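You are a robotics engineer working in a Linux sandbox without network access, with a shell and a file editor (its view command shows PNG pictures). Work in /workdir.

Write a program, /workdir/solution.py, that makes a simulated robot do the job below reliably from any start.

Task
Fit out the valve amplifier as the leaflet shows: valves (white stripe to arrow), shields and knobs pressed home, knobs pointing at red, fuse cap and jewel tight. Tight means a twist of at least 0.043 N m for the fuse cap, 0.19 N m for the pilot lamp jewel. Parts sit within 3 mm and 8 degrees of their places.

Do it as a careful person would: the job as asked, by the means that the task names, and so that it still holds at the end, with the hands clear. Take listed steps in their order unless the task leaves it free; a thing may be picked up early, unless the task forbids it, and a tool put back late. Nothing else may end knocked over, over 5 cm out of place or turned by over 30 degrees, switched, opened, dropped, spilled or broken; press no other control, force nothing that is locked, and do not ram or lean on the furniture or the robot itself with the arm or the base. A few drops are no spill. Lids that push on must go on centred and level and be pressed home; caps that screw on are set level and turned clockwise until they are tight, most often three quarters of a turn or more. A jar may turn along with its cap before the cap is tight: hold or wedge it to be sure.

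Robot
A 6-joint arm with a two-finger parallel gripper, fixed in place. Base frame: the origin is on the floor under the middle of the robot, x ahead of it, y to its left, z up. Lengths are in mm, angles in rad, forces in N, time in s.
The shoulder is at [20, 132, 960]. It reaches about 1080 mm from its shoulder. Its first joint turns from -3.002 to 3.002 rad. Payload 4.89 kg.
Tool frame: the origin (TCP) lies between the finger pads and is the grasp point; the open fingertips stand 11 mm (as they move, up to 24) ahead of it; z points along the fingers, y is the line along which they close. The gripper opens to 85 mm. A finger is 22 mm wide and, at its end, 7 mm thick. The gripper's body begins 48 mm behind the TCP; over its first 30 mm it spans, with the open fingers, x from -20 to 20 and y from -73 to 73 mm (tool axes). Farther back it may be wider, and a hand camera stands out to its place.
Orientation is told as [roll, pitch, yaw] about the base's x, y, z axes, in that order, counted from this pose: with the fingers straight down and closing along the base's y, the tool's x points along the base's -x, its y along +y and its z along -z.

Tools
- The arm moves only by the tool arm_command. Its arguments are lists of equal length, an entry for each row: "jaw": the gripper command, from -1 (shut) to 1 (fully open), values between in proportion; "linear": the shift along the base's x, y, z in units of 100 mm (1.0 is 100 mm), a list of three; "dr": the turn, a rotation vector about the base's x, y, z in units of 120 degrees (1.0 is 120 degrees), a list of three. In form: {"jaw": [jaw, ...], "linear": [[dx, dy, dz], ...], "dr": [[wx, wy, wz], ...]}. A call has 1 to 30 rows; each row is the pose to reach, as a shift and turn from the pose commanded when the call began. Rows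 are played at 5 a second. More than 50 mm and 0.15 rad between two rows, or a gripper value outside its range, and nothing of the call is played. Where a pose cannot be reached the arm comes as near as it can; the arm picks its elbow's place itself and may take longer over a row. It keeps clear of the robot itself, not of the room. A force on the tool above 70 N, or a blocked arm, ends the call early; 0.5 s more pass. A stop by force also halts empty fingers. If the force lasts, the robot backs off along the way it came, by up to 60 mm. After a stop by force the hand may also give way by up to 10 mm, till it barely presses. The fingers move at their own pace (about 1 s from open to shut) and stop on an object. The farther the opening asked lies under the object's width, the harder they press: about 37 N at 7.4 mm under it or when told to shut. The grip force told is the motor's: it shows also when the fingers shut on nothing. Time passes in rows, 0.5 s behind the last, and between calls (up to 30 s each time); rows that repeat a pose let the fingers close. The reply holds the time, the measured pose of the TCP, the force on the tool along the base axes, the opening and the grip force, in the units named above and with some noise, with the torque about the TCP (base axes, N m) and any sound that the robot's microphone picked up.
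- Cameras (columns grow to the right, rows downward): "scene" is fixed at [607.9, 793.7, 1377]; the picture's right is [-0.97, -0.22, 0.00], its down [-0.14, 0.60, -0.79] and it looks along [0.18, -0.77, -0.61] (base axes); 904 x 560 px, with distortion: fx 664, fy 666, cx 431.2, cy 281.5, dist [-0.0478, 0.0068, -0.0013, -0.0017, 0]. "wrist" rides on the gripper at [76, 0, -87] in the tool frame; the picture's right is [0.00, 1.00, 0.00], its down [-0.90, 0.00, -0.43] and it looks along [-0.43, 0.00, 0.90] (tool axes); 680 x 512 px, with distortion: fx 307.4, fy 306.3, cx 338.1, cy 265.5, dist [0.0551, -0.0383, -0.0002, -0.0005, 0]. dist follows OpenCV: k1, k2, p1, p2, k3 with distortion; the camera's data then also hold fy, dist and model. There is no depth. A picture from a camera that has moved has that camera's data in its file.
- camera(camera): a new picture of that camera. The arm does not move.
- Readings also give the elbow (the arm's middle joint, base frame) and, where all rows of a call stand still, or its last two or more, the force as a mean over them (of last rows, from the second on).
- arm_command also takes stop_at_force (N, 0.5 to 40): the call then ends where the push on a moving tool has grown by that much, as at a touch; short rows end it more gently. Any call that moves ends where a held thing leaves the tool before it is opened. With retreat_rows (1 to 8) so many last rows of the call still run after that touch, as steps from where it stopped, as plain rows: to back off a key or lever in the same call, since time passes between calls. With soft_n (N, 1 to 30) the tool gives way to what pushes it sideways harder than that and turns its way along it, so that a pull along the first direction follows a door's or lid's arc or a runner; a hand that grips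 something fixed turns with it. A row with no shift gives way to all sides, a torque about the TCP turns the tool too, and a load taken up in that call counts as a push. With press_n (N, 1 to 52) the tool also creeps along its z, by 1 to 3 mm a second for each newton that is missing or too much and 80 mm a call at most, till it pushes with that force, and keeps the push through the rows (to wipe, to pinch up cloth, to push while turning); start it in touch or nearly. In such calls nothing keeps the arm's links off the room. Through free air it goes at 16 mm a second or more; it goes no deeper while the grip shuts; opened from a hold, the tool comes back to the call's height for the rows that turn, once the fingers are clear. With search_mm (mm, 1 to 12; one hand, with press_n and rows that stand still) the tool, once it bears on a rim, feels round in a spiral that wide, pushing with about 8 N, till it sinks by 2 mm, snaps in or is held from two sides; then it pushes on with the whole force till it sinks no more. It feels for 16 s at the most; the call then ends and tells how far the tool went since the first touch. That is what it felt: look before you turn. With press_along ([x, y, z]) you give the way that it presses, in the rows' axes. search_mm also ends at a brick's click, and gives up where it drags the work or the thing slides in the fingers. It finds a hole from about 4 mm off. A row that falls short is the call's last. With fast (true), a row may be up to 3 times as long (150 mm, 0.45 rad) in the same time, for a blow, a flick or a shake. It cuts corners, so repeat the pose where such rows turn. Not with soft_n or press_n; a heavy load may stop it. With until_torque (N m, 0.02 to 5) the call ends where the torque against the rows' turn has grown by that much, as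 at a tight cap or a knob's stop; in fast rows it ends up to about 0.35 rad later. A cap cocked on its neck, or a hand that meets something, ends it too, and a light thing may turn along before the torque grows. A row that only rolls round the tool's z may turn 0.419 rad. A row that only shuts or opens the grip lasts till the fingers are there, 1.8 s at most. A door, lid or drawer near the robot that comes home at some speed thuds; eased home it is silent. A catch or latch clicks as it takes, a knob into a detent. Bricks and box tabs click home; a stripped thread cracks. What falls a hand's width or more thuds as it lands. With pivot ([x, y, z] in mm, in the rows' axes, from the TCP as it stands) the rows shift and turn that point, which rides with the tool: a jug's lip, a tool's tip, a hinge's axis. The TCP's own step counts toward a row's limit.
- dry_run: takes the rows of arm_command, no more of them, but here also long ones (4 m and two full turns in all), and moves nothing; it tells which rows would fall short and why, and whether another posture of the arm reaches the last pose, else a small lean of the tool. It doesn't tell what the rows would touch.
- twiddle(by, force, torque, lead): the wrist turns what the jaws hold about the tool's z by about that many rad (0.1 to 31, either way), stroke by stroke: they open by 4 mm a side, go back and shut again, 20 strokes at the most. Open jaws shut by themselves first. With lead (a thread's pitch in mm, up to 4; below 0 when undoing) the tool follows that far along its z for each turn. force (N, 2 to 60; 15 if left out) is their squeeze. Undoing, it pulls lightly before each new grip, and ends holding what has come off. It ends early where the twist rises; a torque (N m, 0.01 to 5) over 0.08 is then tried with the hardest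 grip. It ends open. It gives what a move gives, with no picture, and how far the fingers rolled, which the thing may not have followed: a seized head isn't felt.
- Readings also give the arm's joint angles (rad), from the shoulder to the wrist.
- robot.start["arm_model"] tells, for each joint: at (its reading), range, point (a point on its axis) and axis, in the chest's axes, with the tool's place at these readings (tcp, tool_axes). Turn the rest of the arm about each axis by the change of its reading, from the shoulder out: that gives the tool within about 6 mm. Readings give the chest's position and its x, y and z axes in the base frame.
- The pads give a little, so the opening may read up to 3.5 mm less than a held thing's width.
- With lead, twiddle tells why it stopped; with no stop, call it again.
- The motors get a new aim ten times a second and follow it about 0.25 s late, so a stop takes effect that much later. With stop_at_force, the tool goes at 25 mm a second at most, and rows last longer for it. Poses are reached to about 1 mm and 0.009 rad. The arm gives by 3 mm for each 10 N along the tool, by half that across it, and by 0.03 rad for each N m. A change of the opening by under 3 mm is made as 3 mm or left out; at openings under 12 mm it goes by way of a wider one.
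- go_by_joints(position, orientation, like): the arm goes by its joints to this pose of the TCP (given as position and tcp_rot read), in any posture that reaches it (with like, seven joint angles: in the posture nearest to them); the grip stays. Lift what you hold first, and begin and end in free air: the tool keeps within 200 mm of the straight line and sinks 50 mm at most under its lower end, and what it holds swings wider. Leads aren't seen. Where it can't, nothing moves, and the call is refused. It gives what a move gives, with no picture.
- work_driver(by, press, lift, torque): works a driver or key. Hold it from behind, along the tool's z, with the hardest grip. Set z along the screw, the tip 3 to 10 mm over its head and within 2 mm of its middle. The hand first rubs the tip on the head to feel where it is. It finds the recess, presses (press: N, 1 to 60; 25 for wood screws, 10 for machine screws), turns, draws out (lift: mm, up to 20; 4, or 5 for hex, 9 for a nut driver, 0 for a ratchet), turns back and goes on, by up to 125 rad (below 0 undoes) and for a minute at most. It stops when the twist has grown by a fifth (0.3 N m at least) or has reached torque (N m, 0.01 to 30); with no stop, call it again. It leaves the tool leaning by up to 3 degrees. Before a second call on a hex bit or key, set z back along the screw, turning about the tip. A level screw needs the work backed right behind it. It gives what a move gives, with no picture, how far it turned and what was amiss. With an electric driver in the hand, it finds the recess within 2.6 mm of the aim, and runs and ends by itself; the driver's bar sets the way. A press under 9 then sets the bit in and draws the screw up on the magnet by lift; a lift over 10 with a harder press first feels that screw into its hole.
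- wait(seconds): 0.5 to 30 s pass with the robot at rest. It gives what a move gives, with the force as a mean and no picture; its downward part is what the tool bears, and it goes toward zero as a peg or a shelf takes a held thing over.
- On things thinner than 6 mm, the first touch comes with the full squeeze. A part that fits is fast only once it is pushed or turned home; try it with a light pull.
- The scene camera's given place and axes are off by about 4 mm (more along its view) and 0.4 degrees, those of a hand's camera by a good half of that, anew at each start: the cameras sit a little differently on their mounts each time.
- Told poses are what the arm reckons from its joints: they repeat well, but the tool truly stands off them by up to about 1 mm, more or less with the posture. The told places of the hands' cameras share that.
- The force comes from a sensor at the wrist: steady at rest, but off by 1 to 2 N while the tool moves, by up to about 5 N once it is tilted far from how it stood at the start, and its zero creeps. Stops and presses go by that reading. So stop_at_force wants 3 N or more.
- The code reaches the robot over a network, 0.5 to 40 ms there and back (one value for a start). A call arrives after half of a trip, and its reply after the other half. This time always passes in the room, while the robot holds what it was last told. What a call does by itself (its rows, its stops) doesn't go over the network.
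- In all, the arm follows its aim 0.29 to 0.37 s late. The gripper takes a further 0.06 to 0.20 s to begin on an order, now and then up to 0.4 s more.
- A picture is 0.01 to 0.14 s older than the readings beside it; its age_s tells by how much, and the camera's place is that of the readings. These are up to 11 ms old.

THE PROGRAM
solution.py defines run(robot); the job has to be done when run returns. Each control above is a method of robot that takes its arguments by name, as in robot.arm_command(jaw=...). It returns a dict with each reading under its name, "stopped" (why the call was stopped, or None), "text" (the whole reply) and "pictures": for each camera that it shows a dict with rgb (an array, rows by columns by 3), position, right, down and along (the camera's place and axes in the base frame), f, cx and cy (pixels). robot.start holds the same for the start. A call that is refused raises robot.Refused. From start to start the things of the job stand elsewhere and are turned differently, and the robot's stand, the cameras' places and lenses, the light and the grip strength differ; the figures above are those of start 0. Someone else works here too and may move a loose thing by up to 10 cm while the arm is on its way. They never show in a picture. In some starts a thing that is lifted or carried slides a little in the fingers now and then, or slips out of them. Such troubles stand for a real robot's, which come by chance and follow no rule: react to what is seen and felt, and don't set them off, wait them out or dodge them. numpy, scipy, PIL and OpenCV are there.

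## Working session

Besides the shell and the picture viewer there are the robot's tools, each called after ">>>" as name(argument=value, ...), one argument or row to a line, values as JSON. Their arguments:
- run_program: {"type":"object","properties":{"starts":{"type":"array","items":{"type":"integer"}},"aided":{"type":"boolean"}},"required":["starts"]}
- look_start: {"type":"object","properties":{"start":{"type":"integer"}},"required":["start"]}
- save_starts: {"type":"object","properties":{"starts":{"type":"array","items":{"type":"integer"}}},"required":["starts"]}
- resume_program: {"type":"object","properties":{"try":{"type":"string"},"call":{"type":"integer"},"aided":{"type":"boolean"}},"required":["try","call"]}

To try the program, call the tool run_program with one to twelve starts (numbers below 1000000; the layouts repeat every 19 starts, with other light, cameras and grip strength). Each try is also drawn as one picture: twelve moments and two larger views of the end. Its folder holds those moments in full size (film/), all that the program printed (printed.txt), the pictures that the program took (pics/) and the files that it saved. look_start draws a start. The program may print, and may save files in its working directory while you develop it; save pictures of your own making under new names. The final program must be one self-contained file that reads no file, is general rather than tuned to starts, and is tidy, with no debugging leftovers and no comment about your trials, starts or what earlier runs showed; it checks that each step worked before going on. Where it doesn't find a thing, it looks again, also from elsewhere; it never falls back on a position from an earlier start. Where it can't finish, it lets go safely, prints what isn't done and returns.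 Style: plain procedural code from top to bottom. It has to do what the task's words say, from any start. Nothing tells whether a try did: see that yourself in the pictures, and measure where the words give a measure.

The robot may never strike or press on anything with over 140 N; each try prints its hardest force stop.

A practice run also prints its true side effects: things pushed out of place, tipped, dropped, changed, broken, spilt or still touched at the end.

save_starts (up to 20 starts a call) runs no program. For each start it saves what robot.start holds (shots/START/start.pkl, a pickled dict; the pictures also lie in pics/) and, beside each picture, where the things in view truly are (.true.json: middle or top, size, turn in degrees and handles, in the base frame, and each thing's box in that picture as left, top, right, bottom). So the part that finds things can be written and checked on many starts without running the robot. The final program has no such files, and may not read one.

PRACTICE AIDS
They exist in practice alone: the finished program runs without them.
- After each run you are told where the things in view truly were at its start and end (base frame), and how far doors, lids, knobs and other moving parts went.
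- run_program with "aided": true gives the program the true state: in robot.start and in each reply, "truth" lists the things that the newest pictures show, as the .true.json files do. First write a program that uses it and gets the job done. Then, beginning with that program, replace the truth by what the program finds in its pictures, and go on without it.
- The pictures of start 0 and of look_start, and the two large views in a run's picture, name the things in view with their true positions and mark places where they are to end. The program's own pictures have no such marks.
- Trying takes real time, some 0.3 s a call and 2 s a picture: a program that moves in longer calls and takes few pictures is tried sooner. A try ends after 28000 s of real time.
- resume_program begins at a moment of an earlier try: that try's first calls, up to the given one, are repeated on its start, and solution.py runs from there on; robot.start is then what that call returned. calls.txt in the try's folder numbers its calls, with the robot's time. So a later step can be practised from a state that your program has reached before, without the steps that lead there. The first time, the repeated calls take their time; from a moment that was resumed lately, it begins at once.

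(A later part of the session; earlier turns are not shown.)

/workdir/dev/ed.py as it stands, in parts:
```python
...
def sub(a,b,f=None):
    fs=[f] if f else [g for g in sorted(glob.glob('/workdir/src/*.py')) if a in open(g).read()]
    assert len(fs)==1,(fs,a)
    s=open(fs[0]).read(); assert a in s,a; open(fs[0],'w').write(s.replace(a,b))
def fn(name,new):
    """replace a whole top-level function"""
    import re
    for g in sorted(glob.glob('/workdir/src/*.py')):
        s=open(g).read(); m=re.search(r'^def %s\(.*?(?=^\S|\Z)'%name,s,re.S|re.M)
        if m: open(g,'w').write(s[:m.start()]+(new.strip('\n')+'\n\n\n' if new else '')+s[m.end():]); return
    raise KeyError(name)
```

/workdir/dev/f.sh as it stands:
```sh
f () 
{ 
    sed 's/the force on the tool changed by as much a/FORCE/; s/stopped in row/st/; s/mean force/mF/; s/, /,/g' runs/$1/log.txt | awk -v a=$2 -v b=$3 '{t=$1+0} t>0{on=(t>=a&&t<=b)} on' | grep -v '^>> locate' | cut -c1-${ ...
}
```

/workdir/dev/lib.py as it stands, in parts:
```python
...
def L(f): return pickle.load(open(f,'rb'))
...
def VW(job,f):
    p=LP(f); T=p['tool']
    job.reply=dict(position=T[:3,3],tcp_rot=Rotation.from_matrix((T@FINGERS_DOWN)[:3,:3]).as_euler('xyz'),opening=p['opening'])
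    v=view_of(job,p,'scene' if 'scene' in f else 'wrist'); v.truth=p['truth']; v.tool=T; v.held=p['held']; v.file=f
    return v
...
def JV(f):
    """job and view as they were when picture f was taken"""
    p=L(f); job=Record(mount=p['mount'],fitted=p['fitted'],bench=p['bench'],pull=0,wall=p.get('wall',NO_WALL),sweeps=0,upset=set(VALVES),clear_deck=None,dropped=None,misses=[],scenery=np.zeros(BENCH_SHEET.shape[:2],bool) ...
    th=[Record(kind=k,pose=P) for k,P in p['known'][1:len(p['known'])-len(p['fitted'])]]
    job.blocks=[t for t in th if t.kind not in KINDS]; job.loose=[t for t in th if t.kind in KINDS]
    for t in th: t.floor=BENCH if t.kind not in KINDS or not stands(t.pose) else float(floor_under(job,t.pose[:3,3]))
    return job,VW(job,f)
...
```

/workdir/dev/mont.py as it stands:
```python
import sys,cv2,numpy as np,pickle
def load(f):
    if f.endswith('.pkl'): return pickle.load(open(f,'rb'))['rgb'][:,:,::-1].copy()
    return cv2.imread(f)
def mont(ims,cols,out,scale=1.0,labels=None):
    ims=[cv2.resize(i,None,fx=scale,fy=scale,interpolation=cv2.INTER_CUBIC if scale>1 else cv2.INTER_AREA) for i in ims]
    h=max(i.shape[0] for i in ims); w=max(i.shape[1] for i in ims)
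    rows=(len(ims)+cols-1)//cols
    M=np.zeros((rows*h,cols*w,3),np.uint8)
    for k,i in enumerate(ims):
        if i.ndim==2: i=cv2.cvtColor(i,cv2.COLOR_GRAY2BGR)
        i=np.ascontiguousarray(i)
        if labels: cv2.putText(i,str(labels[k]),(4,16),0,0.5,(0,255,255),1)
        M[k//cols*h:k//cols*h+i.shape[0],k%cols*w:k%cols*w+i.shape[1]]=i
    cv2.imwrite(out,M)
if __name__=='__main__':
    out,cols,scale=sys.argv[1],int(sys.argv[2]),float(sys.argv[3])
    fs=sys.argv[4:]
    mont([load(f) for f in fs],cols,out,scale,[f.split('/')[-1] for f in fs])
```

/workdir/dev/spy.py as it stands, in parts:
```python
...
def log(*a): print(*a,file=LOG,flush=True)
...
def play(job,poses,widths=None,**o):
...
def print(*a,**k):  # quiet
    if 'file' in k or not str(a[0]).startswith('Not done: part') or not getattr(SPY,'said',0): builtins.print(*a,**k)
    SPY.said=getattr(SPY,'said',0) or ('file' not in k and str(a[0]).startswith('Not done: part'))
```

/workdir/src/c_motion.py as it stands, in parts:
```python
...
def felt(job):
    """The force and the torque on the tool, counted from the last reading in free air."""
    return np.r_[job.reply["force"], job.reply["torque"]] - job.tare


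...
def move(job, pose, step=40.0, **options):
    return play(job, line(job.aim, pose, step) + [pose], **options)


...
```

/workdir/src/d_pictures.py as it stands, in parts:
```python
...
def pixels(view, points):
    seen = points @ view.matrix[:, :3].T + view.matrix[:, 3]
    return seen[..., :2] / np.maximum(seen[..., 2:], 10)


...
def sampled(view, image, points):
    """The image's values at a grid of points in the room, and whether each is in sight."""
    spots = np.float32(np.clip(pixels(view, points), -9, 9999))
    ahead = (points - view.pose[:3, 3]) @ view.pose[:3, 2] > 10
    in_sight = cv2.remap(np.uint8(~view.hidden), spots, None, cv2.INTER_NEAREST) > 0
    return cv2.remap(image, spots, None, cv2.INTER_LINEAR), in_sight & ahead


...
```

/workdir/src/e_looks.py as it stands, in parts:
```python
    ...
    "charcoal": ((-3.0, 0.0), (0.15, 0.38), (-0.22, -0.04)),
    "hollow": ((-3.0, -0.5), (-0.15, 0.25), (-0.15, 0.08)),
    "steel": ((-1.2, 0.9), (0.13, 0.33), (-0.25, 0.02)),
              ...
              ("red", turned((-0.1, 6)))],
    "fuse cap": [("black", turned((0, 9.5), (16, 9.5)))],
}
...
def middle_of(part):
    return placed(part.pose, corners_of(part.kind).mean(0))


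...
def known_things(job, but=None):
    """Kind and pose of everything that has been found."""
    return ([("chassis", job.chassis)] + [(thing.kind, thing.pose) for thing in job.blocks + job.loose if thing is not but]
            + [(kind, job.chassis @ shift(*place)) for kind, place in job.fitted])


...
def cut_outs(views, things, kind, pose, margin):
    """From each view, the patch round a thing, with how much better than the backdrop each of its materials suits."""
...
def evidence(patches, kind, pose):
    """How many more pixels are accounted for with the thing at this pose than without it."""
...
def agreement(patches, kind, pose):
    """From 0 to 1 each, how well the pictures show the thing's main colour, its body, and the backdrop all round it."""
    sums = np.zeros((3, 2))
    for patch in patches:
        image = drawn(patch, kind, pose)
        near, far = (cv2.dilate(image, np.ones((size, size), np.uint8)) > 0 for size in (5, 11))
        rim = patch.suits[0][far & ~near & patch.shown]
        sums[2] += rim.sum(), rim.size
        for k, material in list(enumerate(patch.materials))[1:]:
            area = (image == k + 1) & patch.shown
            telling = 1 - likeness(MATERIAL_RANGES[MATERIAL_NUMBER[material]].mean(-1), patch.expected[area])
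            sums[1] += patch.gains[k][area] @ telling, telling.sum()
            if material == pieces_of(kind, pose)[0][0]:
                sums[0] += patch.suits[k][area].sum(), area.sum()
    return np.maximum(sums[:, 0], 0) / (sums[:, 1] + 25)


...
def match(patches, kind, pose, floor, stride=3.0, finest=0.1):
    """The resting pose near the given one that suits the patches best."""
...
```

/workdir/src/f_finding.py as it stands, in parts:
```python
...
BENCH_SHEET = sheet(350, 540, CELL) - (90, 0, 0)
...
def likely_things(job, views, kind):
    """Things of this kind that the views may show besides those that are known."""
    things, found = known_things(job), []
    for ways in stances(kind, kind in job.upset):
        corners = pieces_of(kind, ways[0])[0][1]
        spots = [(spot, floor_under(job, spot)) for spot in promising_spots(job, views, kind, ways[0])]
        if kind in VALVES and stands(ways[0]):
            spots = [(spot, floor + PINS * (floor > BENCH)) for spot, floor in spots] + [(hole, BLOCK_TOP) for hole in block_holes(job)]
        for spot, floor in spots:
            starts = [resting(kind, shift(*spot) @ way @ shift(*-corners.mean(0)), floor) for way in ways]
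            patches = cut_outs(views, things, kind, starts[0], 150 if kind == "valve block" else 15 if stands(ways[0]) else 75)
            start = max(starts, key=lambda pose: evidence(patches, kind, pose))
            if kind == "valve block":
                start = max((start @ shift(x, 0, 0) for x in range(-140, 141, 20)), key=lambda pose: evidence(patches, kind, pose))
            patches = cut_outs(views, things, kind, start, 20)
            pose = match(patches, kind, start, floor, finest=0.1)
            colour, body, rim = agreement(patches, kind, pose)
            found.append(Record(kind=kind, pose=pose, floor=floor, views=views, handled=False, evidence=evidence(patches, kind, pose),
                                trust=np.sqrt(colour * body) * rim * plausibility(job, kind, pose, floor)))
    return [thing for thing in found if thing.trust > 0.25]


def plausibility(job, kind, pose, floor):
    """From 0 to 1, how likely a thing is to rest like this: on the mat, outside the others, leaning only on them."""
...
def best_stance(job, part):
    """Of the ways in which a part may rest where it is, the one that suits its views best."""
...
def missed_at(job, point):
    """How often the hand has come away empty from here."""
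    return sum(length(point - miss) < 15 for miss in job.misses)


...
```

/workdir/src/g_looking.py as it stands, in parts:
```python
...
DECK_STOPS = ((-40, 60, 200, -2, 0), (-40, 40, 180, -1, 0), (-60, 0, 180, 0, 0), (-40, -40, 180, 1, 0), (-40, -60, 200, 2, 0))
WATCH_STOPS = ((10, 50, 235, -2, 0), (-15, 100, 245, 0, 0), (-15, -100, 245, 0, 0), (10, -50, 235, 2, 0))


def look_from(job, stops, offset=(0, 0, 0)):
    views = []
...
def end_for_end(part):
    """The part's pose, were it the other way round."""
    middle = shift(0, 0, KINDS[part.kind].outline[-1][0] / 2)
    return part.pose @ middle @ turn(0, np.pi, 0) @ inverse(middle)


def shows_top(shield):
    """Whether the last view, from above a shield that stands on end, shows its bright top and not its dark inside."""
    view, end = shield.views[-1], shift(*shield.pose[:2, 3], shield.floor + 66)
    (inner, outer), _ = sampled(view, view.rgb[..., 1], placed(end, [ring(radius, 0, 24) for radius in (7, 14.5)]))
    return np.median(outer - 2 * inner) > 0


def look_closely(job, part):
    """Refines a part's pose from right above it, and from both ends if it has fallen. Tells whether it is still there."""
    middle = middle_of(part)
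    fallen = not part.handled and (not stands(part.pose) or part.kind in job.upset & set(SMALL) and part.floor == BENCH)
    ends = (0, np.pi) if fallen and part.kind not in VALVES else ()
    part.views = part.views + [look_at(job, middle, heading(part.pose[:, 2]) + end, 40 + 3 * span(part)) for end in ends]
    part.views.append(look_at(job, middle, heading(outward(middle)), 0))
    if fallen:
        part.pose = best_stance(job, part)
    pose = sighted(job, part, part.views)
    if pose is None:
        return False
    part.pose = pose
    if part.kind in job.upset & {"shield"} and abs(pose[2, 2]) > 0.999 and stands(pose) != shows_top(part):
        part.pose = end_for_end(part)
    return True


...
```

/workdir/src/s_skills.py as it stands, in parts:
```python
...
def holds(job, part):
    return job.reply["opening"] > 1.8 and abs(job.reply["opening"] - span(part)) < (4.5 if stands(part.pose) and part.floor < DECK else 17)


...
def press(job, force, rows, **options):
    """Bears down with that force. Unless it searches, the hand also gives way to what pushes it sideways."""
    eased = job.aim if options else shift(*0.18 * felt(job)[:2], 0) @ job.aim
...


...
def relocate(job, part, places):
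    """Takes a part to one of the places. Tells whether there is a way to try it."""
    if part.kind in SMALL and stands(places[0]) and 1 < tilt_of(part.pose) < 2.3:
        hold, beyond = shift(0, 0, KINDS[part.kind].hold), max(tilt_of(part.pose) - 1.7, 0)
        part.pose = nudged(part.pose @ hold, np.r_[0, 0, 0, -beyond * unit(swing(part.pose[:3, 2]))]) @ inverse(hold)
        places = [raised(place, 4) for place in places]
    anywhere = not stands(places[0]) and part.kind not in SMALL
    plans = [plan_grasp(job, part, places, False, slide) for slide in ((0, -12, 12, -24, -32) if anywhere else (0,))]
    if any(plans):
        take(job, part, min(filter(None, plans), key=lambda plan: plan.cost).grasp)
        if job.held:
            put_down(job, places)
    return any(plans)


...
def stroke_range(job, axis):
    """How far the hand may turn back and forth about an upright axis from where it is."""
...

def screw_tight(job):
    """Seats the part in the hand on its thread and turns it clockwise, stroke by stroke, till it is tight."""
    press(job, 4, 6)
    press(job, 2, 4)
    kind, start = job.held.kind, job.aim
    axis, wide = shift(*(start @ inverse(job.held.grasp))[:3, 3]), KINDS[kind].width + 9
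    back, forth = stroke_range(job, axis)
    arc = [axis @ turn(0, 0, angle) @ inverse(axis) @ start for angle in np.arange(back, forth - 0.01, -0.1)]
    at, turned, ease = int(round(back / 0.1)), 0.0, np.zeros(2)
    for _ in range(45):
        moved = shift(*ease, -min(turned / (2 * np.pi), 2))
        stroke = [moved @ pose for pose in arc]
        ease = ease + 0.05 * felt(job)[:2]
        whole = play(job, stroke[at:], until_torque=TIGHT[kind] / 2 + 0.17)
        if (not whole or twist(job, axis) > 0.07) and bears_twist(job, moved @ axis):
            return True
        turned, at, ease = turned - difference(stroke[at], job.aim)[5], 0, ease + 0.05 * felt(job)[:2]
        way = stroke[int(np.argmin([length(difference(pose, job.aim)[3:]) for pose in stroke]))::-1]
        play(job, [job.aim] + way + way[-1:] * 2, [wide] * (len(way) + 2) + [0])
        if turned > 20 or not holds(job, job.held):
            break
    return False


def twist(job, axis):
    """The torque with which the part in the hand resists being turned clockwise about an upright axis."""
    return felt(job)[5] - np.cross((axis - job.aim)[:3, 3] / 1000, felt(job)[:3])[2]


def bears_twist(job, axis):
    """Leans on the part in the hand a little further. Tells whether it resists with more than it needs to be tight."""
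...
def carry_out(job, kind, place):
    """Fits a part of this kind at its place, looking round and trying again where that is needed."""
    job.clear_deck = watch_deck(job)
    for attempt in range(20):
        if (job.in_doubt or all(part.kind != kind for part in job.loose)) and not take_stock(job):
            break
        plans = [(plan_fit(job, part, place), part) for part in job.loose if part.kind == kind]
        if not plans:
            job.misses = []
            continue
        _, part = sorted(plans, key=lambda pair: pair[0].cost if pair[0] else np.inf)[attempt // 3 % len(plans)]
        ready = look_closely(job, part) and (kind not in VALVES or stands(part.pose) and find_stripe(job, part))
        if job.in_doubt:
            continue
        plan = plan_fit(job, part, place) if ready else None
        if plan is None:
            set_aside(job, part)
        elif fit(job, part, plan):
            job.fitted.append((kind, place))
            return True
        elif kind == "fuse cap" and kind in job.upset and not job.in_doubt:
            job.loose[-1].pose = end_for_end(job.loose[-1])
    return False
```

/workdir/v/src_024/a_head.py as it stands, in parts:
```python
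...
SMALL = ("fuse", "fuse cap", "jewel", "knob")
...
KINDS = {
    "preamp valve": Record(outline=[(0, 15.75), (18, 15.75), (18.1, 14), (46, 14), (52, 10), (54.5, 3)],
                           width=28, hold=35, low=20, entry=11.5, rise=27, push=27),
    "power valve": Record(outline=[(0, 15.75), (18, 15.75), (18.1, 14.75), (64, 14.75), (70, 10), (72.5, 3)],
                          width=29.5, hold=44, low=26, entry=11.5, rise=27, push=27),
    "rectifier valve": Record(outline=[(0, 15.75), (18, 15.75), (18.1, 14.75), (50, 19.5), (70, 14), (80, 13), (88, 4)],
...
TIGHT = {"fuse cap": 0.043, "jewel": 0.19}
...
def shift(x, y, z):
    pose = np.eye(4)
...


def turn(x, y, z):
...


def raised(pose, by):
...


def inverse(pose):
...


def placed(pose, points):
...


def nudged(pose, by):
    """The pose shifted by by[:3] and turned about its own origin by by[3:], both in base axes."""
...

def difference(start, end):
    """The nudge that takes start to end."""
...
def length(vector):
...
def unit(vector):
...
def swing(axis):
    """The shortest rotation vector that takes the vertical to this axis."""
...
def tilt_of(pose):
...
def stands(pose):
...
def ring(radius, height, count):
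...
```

```bash
cd /workdir; cat > dev/t52.py <<'E'
import glob,re
for f in sorted(glob.glob('runs/0[12]*/log.txt')):
    kind=None; out={}
    for l in open(f):
        if l.startswith('====='): kind=l[6:].split(' (')[0]
        if 'bears_twist' in l or 'until_torque' in l:
            tz=float(re.search(r'Tz (\S+)',l).group(1))
            if 'until_torque' in l:
                if 'stopped' in l or tz>0.06: out.setdefault(kind,[]).append('|'+('S' if 'stopped' in l else '')+'%d'%(tz*100))
            else: out.setdefault(kind,[]).append('%d'%(tz*100))
    if out: print(f[5:-8],'cap',' '.join(out.get('fuse cap',[]))[:50],'  JEWEL',' '.join(out.get('jewel',[]))[:80])
E
python3 dev/t52.py | tail -75; head -c 600 runs/026_start91/calls.txt
```

```text
010_start1 cap |7 |S-2   JEWEL |S-23
010_start12 cap |S2   JEWEL |S-22
010_start14 cap |S-17   JEWEL |S-10
010_start2 cap |S-7   JEWEL |11 |S-8
010_start3 cap |S-10   JEWEL |S-28
010_start6 cap |S-4   JEWEL |S-26
010_start8 cap |S-7   JEWEL |S-24
011_start10 cap |S1 1 5 3 |S-6 9 8 10 |S-7 19   JEWEL |17 |23 |S-27 25 22 18 |23 |S-22 27 19 23 |S-23 27 27 23 |S-23 28 28 25 |S-12 42
011_start12 cap |S1 4 3 2 |S-6 10 21   JEWEL |S-5 34
011_start2 cap |S-6 24   JEWEL |S-22 31
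011_start3 cap |S-2 0 0 -1 |S-4 -1 1 -2 |S-3 32   JEWEL |S-20 25 30
011_start6 cap |S-7 8 8 20   JEWEL |S3 35
014_start23 cap |S-1 2 1 2 |S-6 9 21   JEWEL |27 |S-33 20 31
014_start26 cap |S0 1 -1 0 |S0 2 1 1 |7 |S-7 9 25   JEWEL 
014_start27 cap |S0 -2 1 1 |S0 2 2 1 |23 |22 |S-6 4 6 6 |S-9 3 3 3   JEWEL |S-22 32
014_start30 cap |7 |S-9 5 13 34   JEWEL |S-24 30
014_start32 cap |16 |S-6 11 13 39   JEWEL |S-18 32
014_start34 cap |S3 1 3 2 |S-1 0 -1 -1 |S-7 10 7 27   JEWEL |21 |38 |38 |39 |S-10 40
014_start47 cap |S0 -1 -1 -1 |21 |S-9 0 0 1 |S-7 8 18   JEWEL |S-10 35
017_start24 cap |S11 35   JEWEL |S-11 24 24 22 |S-13 39 28 31 |42 |46 |S-10 37
017_start36 cap |12 |S-5 4 4   JEWEL |S-12 35
020_start33 cap |S-1 2 2   JEWEL |7 |S-4 30 27 35 |42 |S-18 35 42
020_start41 cap |S1 0 -1 0   JEWEL |S-25 26 28 35 |S-33 19 35 51 |9 |S-12 43
020_start43 cap |S11 36   JEWEL |S-12 24 22 28 |46 |44 |46 |45 |46
020_start45 cap |S-5 10   JEWEL |7 |S-19 28
020_start48 cap |S-6 -4 -3 -4 |S-11 -5 -6 -6 |S-13 5 4   JEWEL |14 |S-27 24 22 33 |S-28 22 32 36
020_start50 cap |S-7 8 25   JEWEL |S-10 32
020_start52 cap |8 |7 |10 |8 |7 |8 |7 |7 |8 |S-1 17   JEWEL |8 |9 |7 |8 |7 |9 |8 |7 |8 |7 |S1 35
020_start54 cap |S-6 28   JEWEL |S-7 33
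020_start55 cap |S1 1   JEWEL |13 |S-9 34 35 35 |28 |26 |S-12 43 48 44 |25 |S-13 37 54 44 |25 |S-13 44 49 46 |
020_start56 cap |S-8 9 30   JEWEL |31 |32 |S-9 44
021_start41 cap    JEWEL 
022_start59 cap |S-7 8 9 10 |S-6 9 8 32 30   JEWEL |S-25 25 28 25
025_start78 cap |S-10 16 17   JEWEL 3 5 2 |17 24 27 30 20 |S-35 22 33 24
026_start62 cap |S2 19 11 31 25   JEWEL |S-36 21 30 34 21 |S-20 32 28
026_start77 cap |S-1 32 31   JEWEL |S-17 30 34 28
026_start91 cap 6 28 17   JEWEL |S-15 22 22 28 |S-22 28 24 20 |34 28 25 22 |32 27 18 21 |34 27 25 18 |33 26 23 1
1 0.1 s camera
2 6.9 s arm_command
3 6.9 s camera
4 10.4 s arm_command
5 10.4 s camera
6 14.0 s arm_command
7 14.0 s camera
8 16.8 s arm_command
9 16.8 s camera
10 19.9 s arm_command
11 19.9 s camera
12 23.1 s arm_command
13 23.1 s camera
14 29.0 s arm_command
15 30.3 s arm_command
16 30.3 s camera
17 33.9 s arm_command
18 33.9 s camera
19 37.5 s arm_command
20 37.5 s camera
21 41.0 s arm_command
22 41.0 s camera
23 44.6 s arm_command
24 44.6 s camera
25 69.4 s arm_command
26 73.7 s arm_command
27 73.7 s camera
28 78.7 s arm_command
29 79.6 s arm_command
30 79.6 s camera
31 82.6 s arm_command
```

```bash
cd /workdir; cat > dev/t53.py <<'E'
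import glob,re,numpy as np
R={}
for f in sorted(glob.glob('runs/0[12]*/log.txt')):
    kind=None; tot={}
    for l in open(f):
        if l.startswith('====='): kind=l[6:].split(' (')[0]
        if l.startswith('>> fit') and 'True' not in l: tot[kind]=0
        if 'until_torque' in l:
            m=re.search(r' (\d+) \{.*e \[.*?\] (\S+) F',l)
            if m: tot[kind]=tot.get(kind,0)+(int(m.group(1))-1)*.1-float(m.group(2))
    for k,v in tot.items():
        if v: R.setdefault(k,[]).append(round(v,1))
for k,v in R.items(): print(k,sorted(v))
E
python3 dev/t53.py; . dev/f.sh; f 026_start91 1195 1240 170;  f 026_start91 1385 1432 170
```

```text
fuse cap [0.6, 1.2, 1.7, 6.0, 11.3, 11.9, 11.9, 12.0, 12.1, 12.1, 12.2, 12.2, 12.2, 12.3, 12.3, 12.5, 12.5, 12.5, 12.5, 12.5, 12.5, 12.5, 12.5, 12.5, 12.5, 12.5, 12.6, 12.6, 12.6, 12.6, 12.7, 12.7, 12.8, 13.0, 13.4, 14.7]
jewel [12.3, 12.3, 12.3, 12.3, 12.3, 12.4, 12.4, 12.4, 12.4, 12.4, 12.4, 12.5, 12.6, 12.6, 12.7, 12.7, 12.7, 12.8, 12.9, 13.0, 13.0, 13.0, 13.2, 13.3, 13.4, 13.4, 13.5, 14.3, 15.0, 15.3, 15.6, 17.5]
None [12.5]
1195.0 travel<look_from 14  [745.4,168.9,920.1] e [0.1,0.2,0.1] 0.004 F [0.5,1.0,0.9] Tz -0.02 op 85.1 
PIC 150 survey
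1198.6 travel<look_from 14  [769.8,131.5,919.6] e [0.4,0.5,-0.4] 0.009 F [0.5,0.8,0.6] Tz -0.01 op 85.1 
PIC 151 survey
NOTE survey
>> survey 7.7s True [807.9 169.8 795. ] off [-0.1 -2.2  0. ] mount [ 1.5 -0.2  1.4 -2.8  4.6 -2.5] clutter 283
    valve block [612.2 317.9 760. ] t0 err [-0.3 -0.1 -1.  -0.   0. ] 0.96
    fuse block [540.  248.7 756. ] t0 err [-1.1 -0.9  1.   0.   0. ] 0.92
    knob [545.3 461.6 740. ] t0 err [-0.6 -0.4  0.   2.3  0. ] 0.93
    knob [527.  378.1 740. ] t0 err [-0.3 -0.8  0.   0.3  0. ] 0.93
    knob [588.7 513.5 740. ] t0 err [-1.  -1.1  0.  -3.9  0. ] 0.91
    jewel [586.3 126.1 740. ] t0 err [-0.5 -1.3 -0.5  0.   0. ] 0.84
    fuse cap [653.6 -13.4 749.5] t90 err [-1.1 -1.  -0.5 -0.  -1. ] 0.66
1209.4 travel<look_at 14  [643.8,-17.8,839.1] e [-0.0,-0.2,-0.4] 0.006 F [0.3,0.6,0.9] Tz -0.01 op 75.2 
PIC 152 at
1217.1 travel<look_at 31  [682.8,-1.0,838.9] e [0.4,-0.1,-0.6] 0.004 F [0.1,0.6,0.5] Tz -0.02 op 75.2 
PIC 153 at
1224.9 travel<look_at 31  [737.0,8.5,839.6] e [-0.0,0.1,0.1] 0.005 F [0.3,1.0,1.0] Tz -0.01 op 75.2 
PIC 154 at
>> look_closely 0.6s (True,'fuse cap [660.8 -10.4 740. ] t0 err [-0.9 -0.8  1.  -0.  89. ]')
1228.9 travel<take 11  [661.2,-10.2,811.5] e [0.4,0.2,0.0] 0.005 F [0.3,0.7,0.9] Tz -0.01 op 32.7 
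PIC 155 close
>> still_there 0.1s (True,)
1230.1 move<take 2  [661.0,-10.2,806.1] e [0.2,0.2,-0.4] 0.005 F [0.3,0.6,0.8] Tz -0.02 op 32.7 
1232.6 take<fit 6 {'stop_at_force': 8} [660.6,-10.4,766.1] e [-0.2,-0.0,-0.4] 0.005 F [0.4,0.6,0.8] Tz -0.01 op 32.7 
1234.1 set_fingers<take 1  [660.6,-10.4,766.1] e [-0.2,-0.0,-0.4] 0.005 F [0.4,0.6,0.8] Tz 0.0 op 23.9 
1235.4 set_fingers<take 1  [660.6,-10.4,766.1] e [-0.2,-0.0,-0.4] 0.005 F [0.4,0.6,0.8] Tz -0.01 op 32.3 
1236.7 move<take 3  [660.7,-10.3,811.6] e [-0.1,0.1,0.1] 0.005 F [0.5,0.7,0.4] Tz -0.04 op 32.3 
NOTE FAIL fuse c 1236
>> fit 0.1s (None,'cost 0.5 tilt 0')
1386.1 travel<look_from 17  [761.8,210.6,920.9] e [0.8,0.0,0.9] 0.003 F [0.3,0.5,0.3] Tz -0.02 op 85.1 
PIC 182 survey
1389.7 travel<look_from 14  [745.0,169.0,919.6] e [-0.3,0.3,-0.4] 0.007 F [0.5,1.0,0.4] Tz -0.01 op 85.1 
PIC 183 survey
1393.3 travel<look_from 14  [769.1,131.1,919.8] e [-0.3,0.1,-0.2] 0.003 F [0.2,1.1,0.4] Tz -0.02 op 85.1 
PIC 184 survey
NOTE survey
>> survey 8.2s True [807.9 169.8 795. ] off [-0.1 -2.2  0. ] mount [ 1.5 -0.2  1.4 -2.8  4.6 -2.5] clutter 984
    valve block [612.5 318.2 760. ] t0 err [-0.6 -0.4 -1.  -0.   0. ] 0.96
    fuse block [540.7 249.  756. ] t0 err [-1.9 -1.2  1.  -0.   0. ] 0.91
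    knob [545.2 461.6 740. ] t0 err [-0.7 -0.4  0.  -0.6  0. ] 0.94
    knob [527.8 377.7 740. ] t0 err [-1.  -0.4  0.  -1.1  0. ] 0.93
    knob [588.3 512.7 740. ] t0 err [-0.6 -0.3  0.  -2.4  0. ] 0.92
    jewel [586.2 125.5 740. ] t0 err [-0.4 -0.7 -0.5  0.   0. ] 0.85
    fuse cap [660.1   0.8 749.5] t90 err [-1.1 -1.5 -0.5  0.  -1. ] 0.67
1410.4 travel<look_at 39  [669.2,5.9,839.2] e [-0.5,0.4,-0.3] 0.003 F [0.6,0.8,0.5] Tz 0.0 op 75.2 
PIC 185 at
1418.1 travel<look_at 31  [631.6,-12.7,839.0] e [-0.4,0.4,-0.5] 0.005 F [0.4,0.5,0.3] Tz -0.01 op 75.2 
PIC 186 at
1420.7 travel<look_at 9  [726.2,-3.6,839.3] e [-0.7,0.7,-0.2] 0.005 F [0.2,0.8,-0.1] Tz -0.03 op 75.2 
PIC 187 at
>> look_closely 0.6s (True,'fuse cap [652.8  -3.1 740. ] t0 err [-0.9 -1.1  1.   0.  89. ]')
1424.1 travel<take 8  [652.5,-3.5,810.8] e [-0.3,-0.4,-0.7] 0.003 F [0.3,0.9,0.2] Tz -0.01 op 32.7 
PIC 188 close
>> still_there 0.1s (True,)
1425.3 move<take 2  [652.5,-3.2,806.2] e [-0.3,-0.1,-0.3] 0.001 F [0.3,0.6,0.3] Tz -0.01 op 32.7 
1427.8 take<fit 6 {'stop_at_force': 8} [652.1,-3.5,766.4] e [-0.7,-0.4,-0.1] 0.001 F [0.6,0.9,0.5] Tz -0.01 op 32.7 
1429.3 set_fingers<take 1  [652.1,-3.5,766.4] e [-0.7,-0.4,-0.1] 0.001 F [0.6,0.9,0.4] Tz -0.01 op 23.9 
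1430.4 set_fingers<take 1  [652.1,-3.5,766.4] e [-0.7,-0.4,-0.1] 0.001 F [0.4,0.9,0.3] Tz 0.0 op 33.4 
1431.7 move<take 3  [652.3,-3.5,811.1] e [-0.5,-0.4,-0.4] 0.001 F [0.6,0.6,-0.1] Tz -0.05 op 33.4 
NOTE FAIL fuse c 1431
>> fit 0.1s (None,'cost 0.5 tilt 0')
```

```bash
cd /workdir; for s in 76 89; do echo == $s; grep -n "=====\|NOTE\|shield.*t180" runs/026_start$s/log.txt | cut -c1-150 | sed -n 1,48p; done
```

```text
== 76
43:===== preamp valve (-145, 0, 4)
82:===== preamp valve (-75, 0, 4)
121:===== shield (-145, 0, 1)
145:NOTE DROP shield 254.5
148:NOTE FAIL shield 257
179:NOTE survey
180:NOTE misplaced shield [807.6 -81.4 760. ] t90 err [11.2 17.9  1.   0.   0. ]
181:NOTE misplaced shield [870.9 525.  806.1] t180 err [ -41.6 -557.2  -12.1    0.   -90. ]
186:    shield [870.9 525.  806.1] t180 err [ -41.6 -557.2  -12.1    0.   -90. ] 0.40
205:NOTE notthere shield [13.8 11.9  1.   0.   0. ] 355.1
208:NOTE aside?
239:NOTE survey
276:===== shield (-75, 0, 1)
306:NOTE aside
330:===== power valve (-5, 0, 4)
365:===== power valve (60, 0, 4)
392:NOTE DROP power valve 693.5
395:NOTE FAIL power  696
406:NOTE deck [ 0.7  0.3  0.9  0.  -0.3] 0.79
420:NOTE aside?
441:NOTE survey
469:NOTE aside
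498:===== rectifier valve (135, 0, 4)
537:===== fuse (135, -60, -1)
561:NOTE DROP fuse 994.0
564:NOTE FAIL fuse 996
595:NOTE survey
625:===== fuse cap (135, -60, 13)
646:NOTE 1128.4 travel<carry heard: thud
650:NOTE DROP fuse cap 1131.6
653:NOTE FAIL fuse c 1133
664:NOTE deck [-0.1  2.7  1.   0.   0. ] 1.12
666:NOTE NOGRASP
668:NOTE aside?
679:NOTE deck [-0.1  2.6  0.4 -0.   0. ] 1.12
681:NOTE NOGRASP
683:NOTE aside?
694:NOTE deck [-0.1  2.7 -0.2 -0.   0. ] 1.11
696:NOTE NOGRASP
698:NOTE aside?
709:NOTE deck [-0.1  2.7  1.  -0.   0. ] 1.12
711:NOTE NOGRASP
713:NOTE aside?
724:NOTE deck [-0.1  2.6  1.  -0.   0. ] 1.13
726:NOTE NOGRASP
728:NOTE aside?
739:NOTE deck [-0.1  2.7 -0.2  0.   0. ] 1.11
741:NOTE NOGRASP
== 89
43:===== preamp valve (-145, 0, 4)
78:===== preamp valve (-75, 0, 4)
105:NOTE DROP preamp valve 169.7
108:NOTE FAIL preamp 172
119:NOTE deck [-0.8  0.8 -0.8 -0.   3.2] 0.72
133:NOTE aside?
154:NOTE survey
186:NOTE aside
219:===== shield (-145, 0, 1)
243:NOTE DROP shield 417.4
246:NOTE FAIL shield 420
257:NOTE deck [ 0.3  0.9  1.7  0.  -1.3] 0.64
271:NOTE aside?
292:NOTE survey
329:===== shield (-75, 0, 1)
359:NOTE aside
372:NOTE 649.6 travel<carry heard: thud
374:NOTE 650.4 travel<carry heard: thud, thud, thud
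377:NOTE DROP shield 652.8
380:NOTE FAIL shield 655
411:NOTE survey
412:NOTE misplaced shield [944.2 564.4 806.1] t180 err [  -7.3 -214.5   55.9   -0.  -180. ]
416:    shield [944.2 564.4 806.1] t180 err [  -7.3 -214.5   55.9   -0.  -180. ] 0.61
435:NOTE aside?
466:NOTE survey
467:NOTE misplaced shield [1019.5  557.2  806.1] t180 err [ -82.6 -207.3   55.9   -0.  -180. ]
471:    shield [1019.5  557.2  806.1] t180 err [ -82.6 -207.3   55.9   -0.  -180. ] 0.57
487:NOTE gone shield [ -66.1 -233.2   55.9   -0.  -180. ] 851.8
488:>> look_closely 3.0s (None, 'shield [1003.   583.1  806.1] t180 err [ -66.1 -233.2   55.9   -0.  -180. ]')
537:NOTE survey
538:NOTE misplaced shield [ 706.5 -317.4  806.1] t180 err [ 230.3  667.3   55.9   -0.  -180. ]
542:    shield [ 706.5 -317.4  806.1] t180 err [ 230.3  667.3   55.9   -0.  -180. ] 0.75
558:>> look_closely 2.0s (True, 'shield [ 705.  -334.7  806.1] t180 err [ 231.8  684.6   55.9    0.  -180. ]')
562:NOTE notthere shield [ 231.8  684.6   55.9    0.  -180. ] 1012.5
565:NOTE aside?
615:NOTE survey
616:NOTE misplaced shield [1011.1  559.2  806.1] t180 err [ -74.3 -209.3   55.9   -0.  -180. ]
620:    shield [1011.1  559.2  806.1] t180 err [ -74.3 -209.3   55.9   -0.  -180. ] 0.65
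636:>> look_closely 2.9s (True, 'shield [1012.6  583.4  806.1] t180 err [ -75.8 -233.5   55.9    0.  -180. ]')
639:NOTE aside?
670:NOTE survey
671:NOTE misplaced shield [1017.9  560.5  806.1] t180 err [ -81.1 -210.6   55.9   -0.  -180. ]
675:    shield [1017.9  560.5  806.1] t180 err [ -81.1 -210.6   55.9   -0.  -180. ] 0.56
691:NOTE gone shield [ -59.3 -232.7   55.9    0.  -180. ] 1267.1
692:>> look_closely 3.1s (None, 'shield [996.1 582.6 806.1] t180 err [ -59.3 -232.7   55.9    0.  -180. ]')
741:NOTE survey
742:NOTE misplaced shield [ 716.1 -317.8  806.1] t180 err [ 220.7  667.8   55.9    0.  -180. ]
746:    shield [ 716.1 -317.8  806.1] t180 err [ 220.7  667.8   55.9    0.  -180. ] 0.71
```

```bash
cd /workdir; sed -n '547,562p;626,636p' runs/026_start89/log.txt | grep -n "PIC"; cat dev/sh.py | head -20
```

```text
7:PIC 134 at
9:PIC 135 at
11:PIC 136 at
15:PIC 137 close
22:PIC 160 at
24:PIC 161 at
26:PIC 162 at
from lib import *
# usage: sh.py out cols scale dir n n n ... : whole pictures with the known things outlined
ims=[];lab=[]
for a in sys.argv[3:]:
    if 'start' in a: d='../runs/'+a; continue
    f=glob.glob(d+'/s%03d*.pkl'%int(a))[0]; job,v=JV(f); im=np.uint8(255*(v.rgb[...,::-1]/255)**.8).copy()
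    things=[(p.kind,p.pose) for p in job.loose]+([(v.held[0],v.tool@inverse(v.held[1]))] if v.held else [])
    for k,P in things:
        if (P[:3,3]-v.pose[:3,3])@v.pose[:3,2]>30:
            for m,p in in_painting_order(v,k,P): cv2.polylines(im,[cv2.convexHull(np.int32(p*16))],True,(0,255,255),1,cv2.LINE_AA,4)
    ims.append(im); lab.append(d[-7:]+' '+a)
mont(ims,int(sys.argv[1]),'../v/a.png',float(sys.argv[2]),lab)
```

```bash
cd /workdir/dev; export OMP_NUM_THREADS=1; python3 sh.py 3 0.6 026_start89 136 162 026_start91 152 153 154 187
```

```text
(no output)
```

View /workdir/v/a.png

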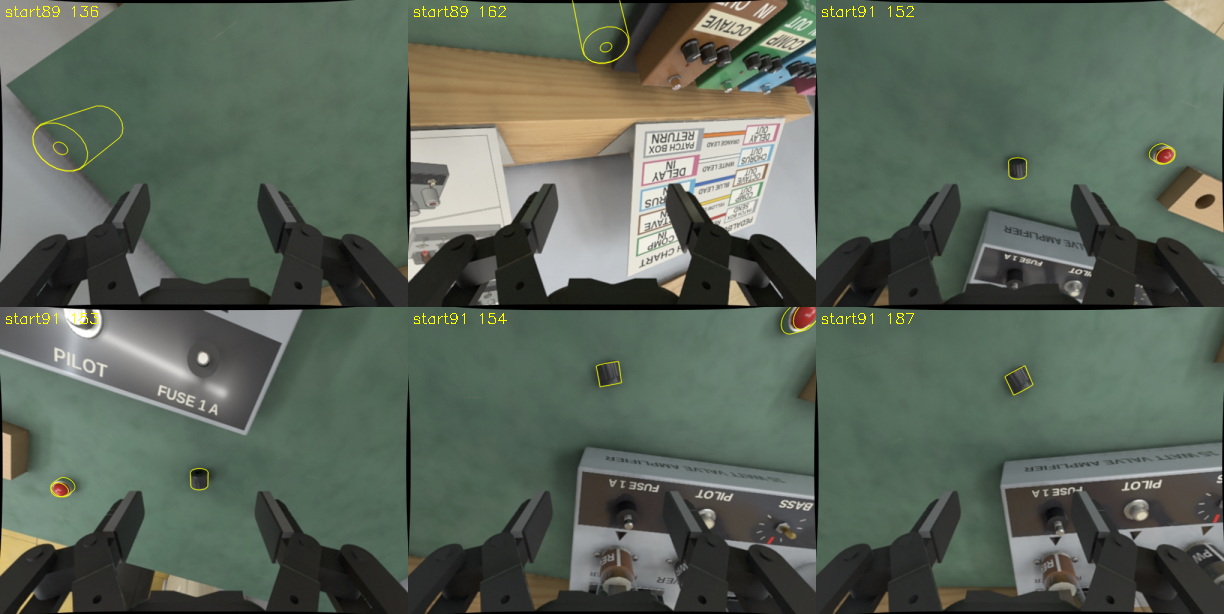

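```bash
cd /workdir/dev; export OMP_NUM_THREADS=1; cat lib.py | head -60; cat > t54.py <<'E'
from lib import *
ims=[];lab=[]
for f in sorted(glob.glob('../runs/02[0256]*/s*at.pkl')):
    p=pickle.load(open(f,'rb'))
    for t in p['truth'] or []:
        if t['name'].startswith('fuse') and 'cap' in t['name'] and t['centre'][2]<760:
            c=np.array(t['centre'],float)
            if length((c-p['position'])[:2])<15:
                job,v=JV(f); u=np.int32(pixels(v,c)); im=np.uint8(255*(v.rgb[u[1]-28:u[1]+28,u[0]-28:u[0]+28,::-1]/255)**.6)
                ims.append(cv2.resize(im,None,fx=2.5,fy=2.5,interpolation=cv2.INTER_CUBIC)); lab.append(f[17:19]+' '+f[-9:-6]+' t%s'%t.get('tilt'))
print(len(ims)); mont(ims[-40:],8,'../v/a.png',1,lab[-40:])
E
python3 t54.py
```

```text
import glob,json,pickle,sys,time
sys.path.insert(0,'/workdir/dev')
from mont import mont
for _f in sorted(glob.glob('/workdir/src/[a-y]_*.py'))+['/workdir/dev/truthlib.py']: exec(compile(open(_f).read(),_f,'exec'))
np.set_printoptions(suppress=True,precision=2,linewidth=200)
def shot_truth(s):
    T=json.load(open(f'/workdir/shots/{s%19}/pics/000_scene.true.json')); return T['things'] if isinstance(T,dict) else T
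def L(f): return pickle.load(open(f,'rb'))
def LP(f):
    p=L(f)
    if p['rgb'].ndim<3: p['rgb']=cv2.imdecode(p['rgb'],1)
    return p
def VW(job,f):
    p=LP(f); T=p['tool']
    job.reply=dict(position=T[:3,3],tcp_rot=Rotation.from_matrix((T@FINGERS_DOWN)[:3,:3]).as_euler('xyz'),opening=p['opening'])
    v=view_of(job,p,'scene' if 'scene' in f else 'wrist'); v.truth=p['truth']; v.tool=T; v.held=p['held']; v.file=f
    return v
RUNS={int(d.split('start')[1]):d for d in sorted(glob.glob('/workdir/runs/009_*')+glob.glob('/workdir/runs/010_*'))}
def overlay(v,kind,P,size=300,gamma=0.75,lines=True):
    pcs=in_painting_order(v,kind,P); a=np.vstack([p for _,p in pcs]); c=(a.min(0)+a.max(0))/2; k=size/(np.ptp(a,axis=0).max()*1.25+6)
    M=np.array([[k,0,size/2-k*c[0]],[0,k,size/2-k*c[1]]])
    im=np.uint8(255*(np.clip(cv2.warpAffine(v.rgb[...,::-1].copy(),M,(size,size),flags=cv2.INTER_CUBIC),0,255)/255)**gamma)
    for m,p in pcs if lines else []: cv2.polylines(im,[cv2.convexHull(np.int32(((p-c)*k+size/2)*16))],True,(0,255,255),1,cv2.LINE_AA,4)
    return im
DBG=[]
def JOB(s):
    job=Record(fitted=[],dropped=None,misses=[],wall=NO_WALL,upset=set(VALVES),scenery=np.zeros(BENCH_SHEET.shape[:2],bool)); job.chassis,job.mount=L(RUNS[s]+'/cal.pkl'); job.bench=bench_frame(job)
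    th=[Record(kind=k,pose=P,floor=f) for k,P,f in L(RUNS[s]+'/found.pkl')]; job.blocks=th[:2]; job.loose=th[2:]
    job.off=job.chassis[:3,3]-true_pose(shot_truth(s)[0])[:3,3]
    return job
import os
def JV(f):
    """job and view as they were when picture f was taken"""
    p=L(f); job=Record(mount=p['mount'],fitted=p['fitted'],bench=p['bench'],pull=0,wall=p.get('wall',NO_WALL),sweeps=0,upset=set(VALVES),clear_deck=None,dropped=None,misses=[],scenery=np.zeros(BENCH_SHEET.shape[:2],bool),clutter=np.zeros((0,3)),chassis=p['known'][0][1])
    th=[Record(kind=k,pose=P) for k,P in p['known'][1:len(p['known'])-len(p['fitted'])]]
    job.blocks=[t for t in th if t.kind not in KINDS]; job.loose=[t for t in th if t.kind in KINDS]
    for t in th: t.floor=BENCH if t.kind not in KINDS or not stands(t.pose) else float(floor_under(job,t.pose[:3,3]))
    return job,VW(job,f)
def surveys(d):
    """(job, six views) for each survey of a run"""
    fs=sorted(glob.glob(d+'/s[0-9]*.pkl')); i=0
    while i<len(fs):
        if 'survey' in fs[i]:
            n=11 if 'scene' in fs[i-1] or 'wrist' in fs[i-1] else 9
            if i+n>=len(fs): break
            job,_=JV(fs[i+n]); job.blocks=[]; job.loose=[]; job.mat=np.zeros(BENCH_SHEET.shape[:2],bool)
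            yield job,[VW(job,f) for f in fs[i:i+n]]; i+=n
        else: i+=1
49
```

View /workdir/v/a.png

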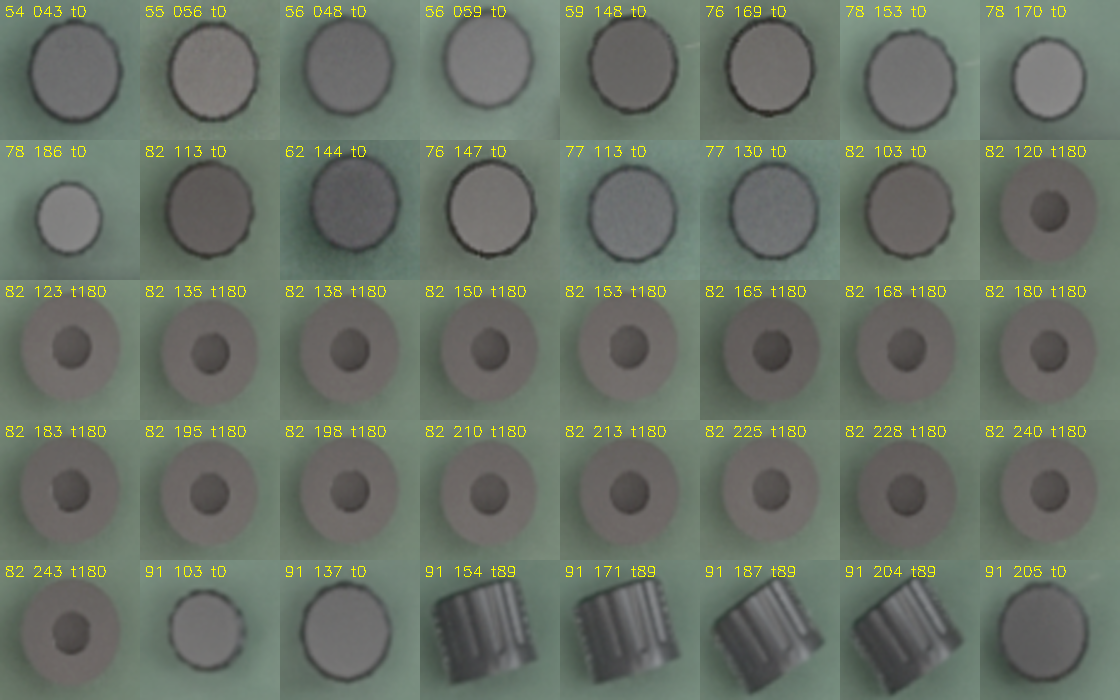

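```bash
cd /workdir/dev; export OMP_NUM_THREADS=1; cat ed.py; cat > e14.py <<'E'
from ed import *
sub('''    "hollow": ((-3.0''','''    "gloss": ((-3.0, 0.6), (0.08, 0.38), (-0.22, 0.02)),
    "hollow": ((-3.0''')
sub('''"fuse cap": [("black", turned((0, 9.5), (16, 9.5)))],''','''"fuse cap": [("gloss", turned((0, 10), (16, 9.3)))],''')
fn('shows_top','''def shows_top(part):
    """Whether the last view, from above a hollow part that stands on end, shows its top and not its dark inside."""
    view, end = part.views[-1], shift(*part.pose[:2, 3], part.floor + KINDS[part.kind].outline[-1][0])
    *radii, contrast = HOLLOW[part.kind]
    (inner, outer), _ = sampled(view, view.rgb[..., 1], placed(end, [ring(radius, 0, 24) for radius in radii]))
    return (np.median(outer - contrast * inner) > 0) == (part.kind == "shield")
''')
sub('''WATCH_STOPS = ((10, 50, 235, -2, 0), (-15, 100, 245, 0, 0), (-15, -100, 245, 0, 0), (10, -50, 235, 2, 0))
''','''WATCH_STOPS = ((10, 50, 235, -2, 0), (-15, 100, 245, 0, 0), (-15, -100, 245, 0, 0), (10, -50, 235, 2, 0))
# A shield's top and a fuse cap's foot are a ring round a dark hole: a radius in each, and their least contrast.
RINGED = {"shield": (7, 14.5, 2), "fuse cap": (2, 6, 1.3)}
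''')
sub('HOLLOW[part.kind]','RINGED[part.kind]')
sub('shows its top and not its dark inside."""','shows its top."""')
sub('''if part.kind in job.upset & {"shield"} and''','''if part.kind in job.upset & set(RINGED) and''')
sub('''    if pose is None:
        return False
    part.pose = pose
''','''    if pose is None:
        job.misses.append(middle)
        return False
    part.pose = pose
''')
sub('''        elif kind == "fuse cap" and kind in job.upset and not job.in_doubt:
            job.loose[-1].pose = end_for_end(job.loose[-1])
''','')
sub('''        near, far = (cv2.dilate(image, np.ones((size, size), np.uint8)) > 0 for size in (5, 11))
''','''        near, far = (cv2.dilate(image, np.ones((size, size), np.uint8)) > least for size, least in ((5, 0), (11, not stands(pose))))
''')
sub('''            found.append(Record(kind=kind, pose=pose, floor=floor, views=views, handled=False, evidence=evidence(patches, kind, pose),
                                trust=np.sqrt(colour * body) * rim * plausibility(job, kind, pose, floor)))
''','''            thing = Record(kind=kind, pose=pose, floor=floor, views=views, handled=False, evidence=evidence(patches, kind, pose))
            thing.trust = np.sqrt(colour * body) * rim * plausibility(job, kind, pose, floor) * 0.8 ** missed_at(job, middle_of(thing))
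            found.append(thing)
''')
sub('''    if part.kind in SMALL and stands(places[0]) and 1 < tilt_of(part.pose) < 2.3:
        hold, beyond = shift(0, 0, KINDS[part.kind].hold), max(tilt_of(part.pose) - 1.7, 0)
        part.pose = nudged(part.pose @ hold, np.r_[0, 0, 0, -beyond * unit(swing(part.pose[:3, 2]))]) @ inverse(hold)
        places = [raised(place, 4) for place in places]
''','''    if part.kind in SMALL and stands(places[0]) and 1.7 < tilt_of(part.pose) < 2.3:
        hold, beyond = shift(0, 0, KINDS[part.kind].hold), tilt_of(part.pose) - 1.7
        part.pose = nudged(part.pose @ hold, np.r_[0, 0, 0, -beyond * unit(swing(part.pose[:3, 2]))]) @ inverse(hold)
    if part.kind in SMALL and tilt_of(part.pose) - tilt_of(places[0]) > 1:
        places = [raised(place, 4) for place in places]
''')
fn('screw_tight','''def screw_tight(job):
    """Seats the part in the hand on its thread and turns it clockwise, stroke by stroke, till it is tight.

    A part that binds within the first turn is cocked, and is turned back to start anew.
    """
    press(job, 4, 6)
    press(job, 2, 4)
    kind, start = job.held.kind, job.aim
    axis, wide = shift(*(start @ inverse(job.held.grasp))[:3, 3]), KINDS[kind].width + 9
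    back, forth = stroke_range(job, axis)
    arc = [axis @ turn(0, 0, angle) @ inverse(axis) @ start for angle in np.arange(back, forth - 0.01, -0.1)]
    at, turned, ease, margin = int(round(back / 0.1)), 0.0, np.zeros(2), 0.1
    for _ in range(60):
        moved = shift(*ease, -np.clip(turned / (2 * np.pi), 0, 2))
        stroke = [moved @ pose for pose in arc]
        ease, binds = ease + 0.05 * felt(job)[:2], False
        if not play(job, stroke[at:], until_torque=TIGHT[kind] / 2 + 0.17) or twist(job, axis) > 0.07:
            binds = bears_twist(job, moved @ axis, max(TIGHT[kind] + margin, 0.14))
            margin = max(margin - 0.025 * (twist(job, axis) > 0.1), 0.02)
        turned, at, ease = turned - difference(stroke[at], job.aim)[5], 0, ease + 0.05 * felt(job)[:2]
        if binds and turned > 2 * np.pi:
            return True
        way = stroke[int(np.argmin([length(difference(pose, job.aim)[3:]) for pose in stroke]))::-1]
        turned = max(turned - binds * difference(job.aim, way[-1])[5], 0)
        play(job, [job.aim] + way + way[-1:] * 2, [0 if binds else wide] * (len(way) + 1) + [wide, 0])
        if turned > 28 or not holds(job, job.held):
            break
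    return False
''')
fn('bears_twist','''def bears_twist(job, axis, enough):
    """Leans on the part in the hand a little further. Tells whether it resists with enough twist, and goes on resisting."""
    for _ in range(3):
        if twist(job, axis) < enough:
            move(job, axis @ turn(0, 0, -0.02 - TIGHT[job.held.kind] / 6) @ inverse(axis) @ job.aim)
    return twist(job, axis) >= enough and move(job, job.aim) and twist(job, axis) > 0.7 * enough
''')
E
python3 e14.py; cat > t55.py <<'E'
from lib import *
# best_stance and shows_top on all three-view looks at the cap
for d in sorted(glob.glob('../runs/02[256]*')):
  fs=sorted(glob.glob(d+'/s[0-9]*.pkl')); n=0
  for i,f in enumerate(fs):
    if not f.endswith('at.pkl'): continue
    p=L(f)
    for t in p['truth'] or []:
        if t['name']=='fuse cap' and t['centre'][2]<760 and length((np.array(t['centre'])-p['position'])[:2])<15 and n<4:
            n+=1
            job,v=JV(f); part=[q for q in job.loose if q.kind=='fuse cap'][0]; job.mat=np.ones(BENCH_SHEET.shape[:2],bool); job.mat[0]=0
            part.views=[VW(job,g) for g in fs[i-2:i] if g.endswith('at.pkl')]+[v]
            b=np.degrees(tilt_of(part.pose)); part.pose=best_stance(job,part); part.handled=False
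            part.pose=match(cut_outs(part.views,known_things(job,part),part.kind,part.pose,12),part.kind,part.pose,part.floor,1.5,.08)
            end=shift(*part.pose[:2,3],756); (a,o),_=sampled(v,v.rgb[...,1],placed(end,[ring(r,0,24) for r in (2,6)]))
            print(f[8:],len(part.views),'true',t.get('tilt'),'was %.0f now %.0f'%(b,np.degrees(tilt_of(part.pose))),'top',shows_top(part),'%.2f'%np.median(o/a))
E
python3 t55.py
```

```text
import glob
def sub(a,b,f=None):
    fs=[f] if f else [g for g in sorted(glob.glob('/workdir/src/*.py')) if a in open(g).read()]
    assert len(fs)==1,(fs,a)
    s=open(fs[0]).read(); assert a in s,a; open(fs[0],'w').write(s.replace(a,b))
def fn(name,new):
    """replace a whole top-level function"""
    import re
    for g in sorted(glob.glob('/workdir/src/*.py')):
        s=open(g).read(); m=re.search(r'^def %s\(.*?(?=^\S|\Z)'%name,s,re.S|re.M)
        if m: open(g,'w').write(s[:m.start()]+(new.strip('\n')+'\n\n\n' if new else '')+s[m.end():]); return
    raise KeyError(name)
022_start59/s148at.pkl 1 true 0 was 0 now 90 top True 1.18
025_start76/s169at.pkl 1 true 0 was 0 now 90 top True 1.07
025_start78/s153at.pkl 1 true 0 was 0 now 90 top True 1.20
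025_start78/s170at.pkl 3 true 0 was 0 now 90 top True 1.01
025_start78/s186at.pkl 3 true 0 was 0 now 90 top True 1.05
025_start82/s113at.pkl 1 true 0 was 0 now 90 top True 1.26
026_start62/s144at.pkl 1 true 0 was 0 now 0 top True 1.02
026_start76/s147at.pkl 1 true 0 was 0 now 90 top True 1.09
026_start77/s113at.pkl 1 true 0 was 0 now 90 top True 1.20
026_start77/s130at.pkl 3 true 0 was 0 now 0 top True 1.00
026_start82/s103at.pkl 1 true 0 was 0 now 90 top False 1.38
026_start82/s120at.pkl 3 true 180 was 0 now 0 top False 1.60
026_start82/s123at.pkl 1 true 180 was 180 now 180 top False 1.55
026_start82/s135at.pkl 3 true 180 was 0 now 0 top False 1.57
026_start91/s103at.pkl 2 true 0 was 0 now 90 top True 1.15
026_start91/s137at.pkl 1 true 0 was 0 now 90 top True 1.19
026_start91/s154at.pkl 3 true 89 was 90 now 90 top True 1.07
026_start91/s171at.pkl 3 true 89 was 90 now 90 top True 1.11
```

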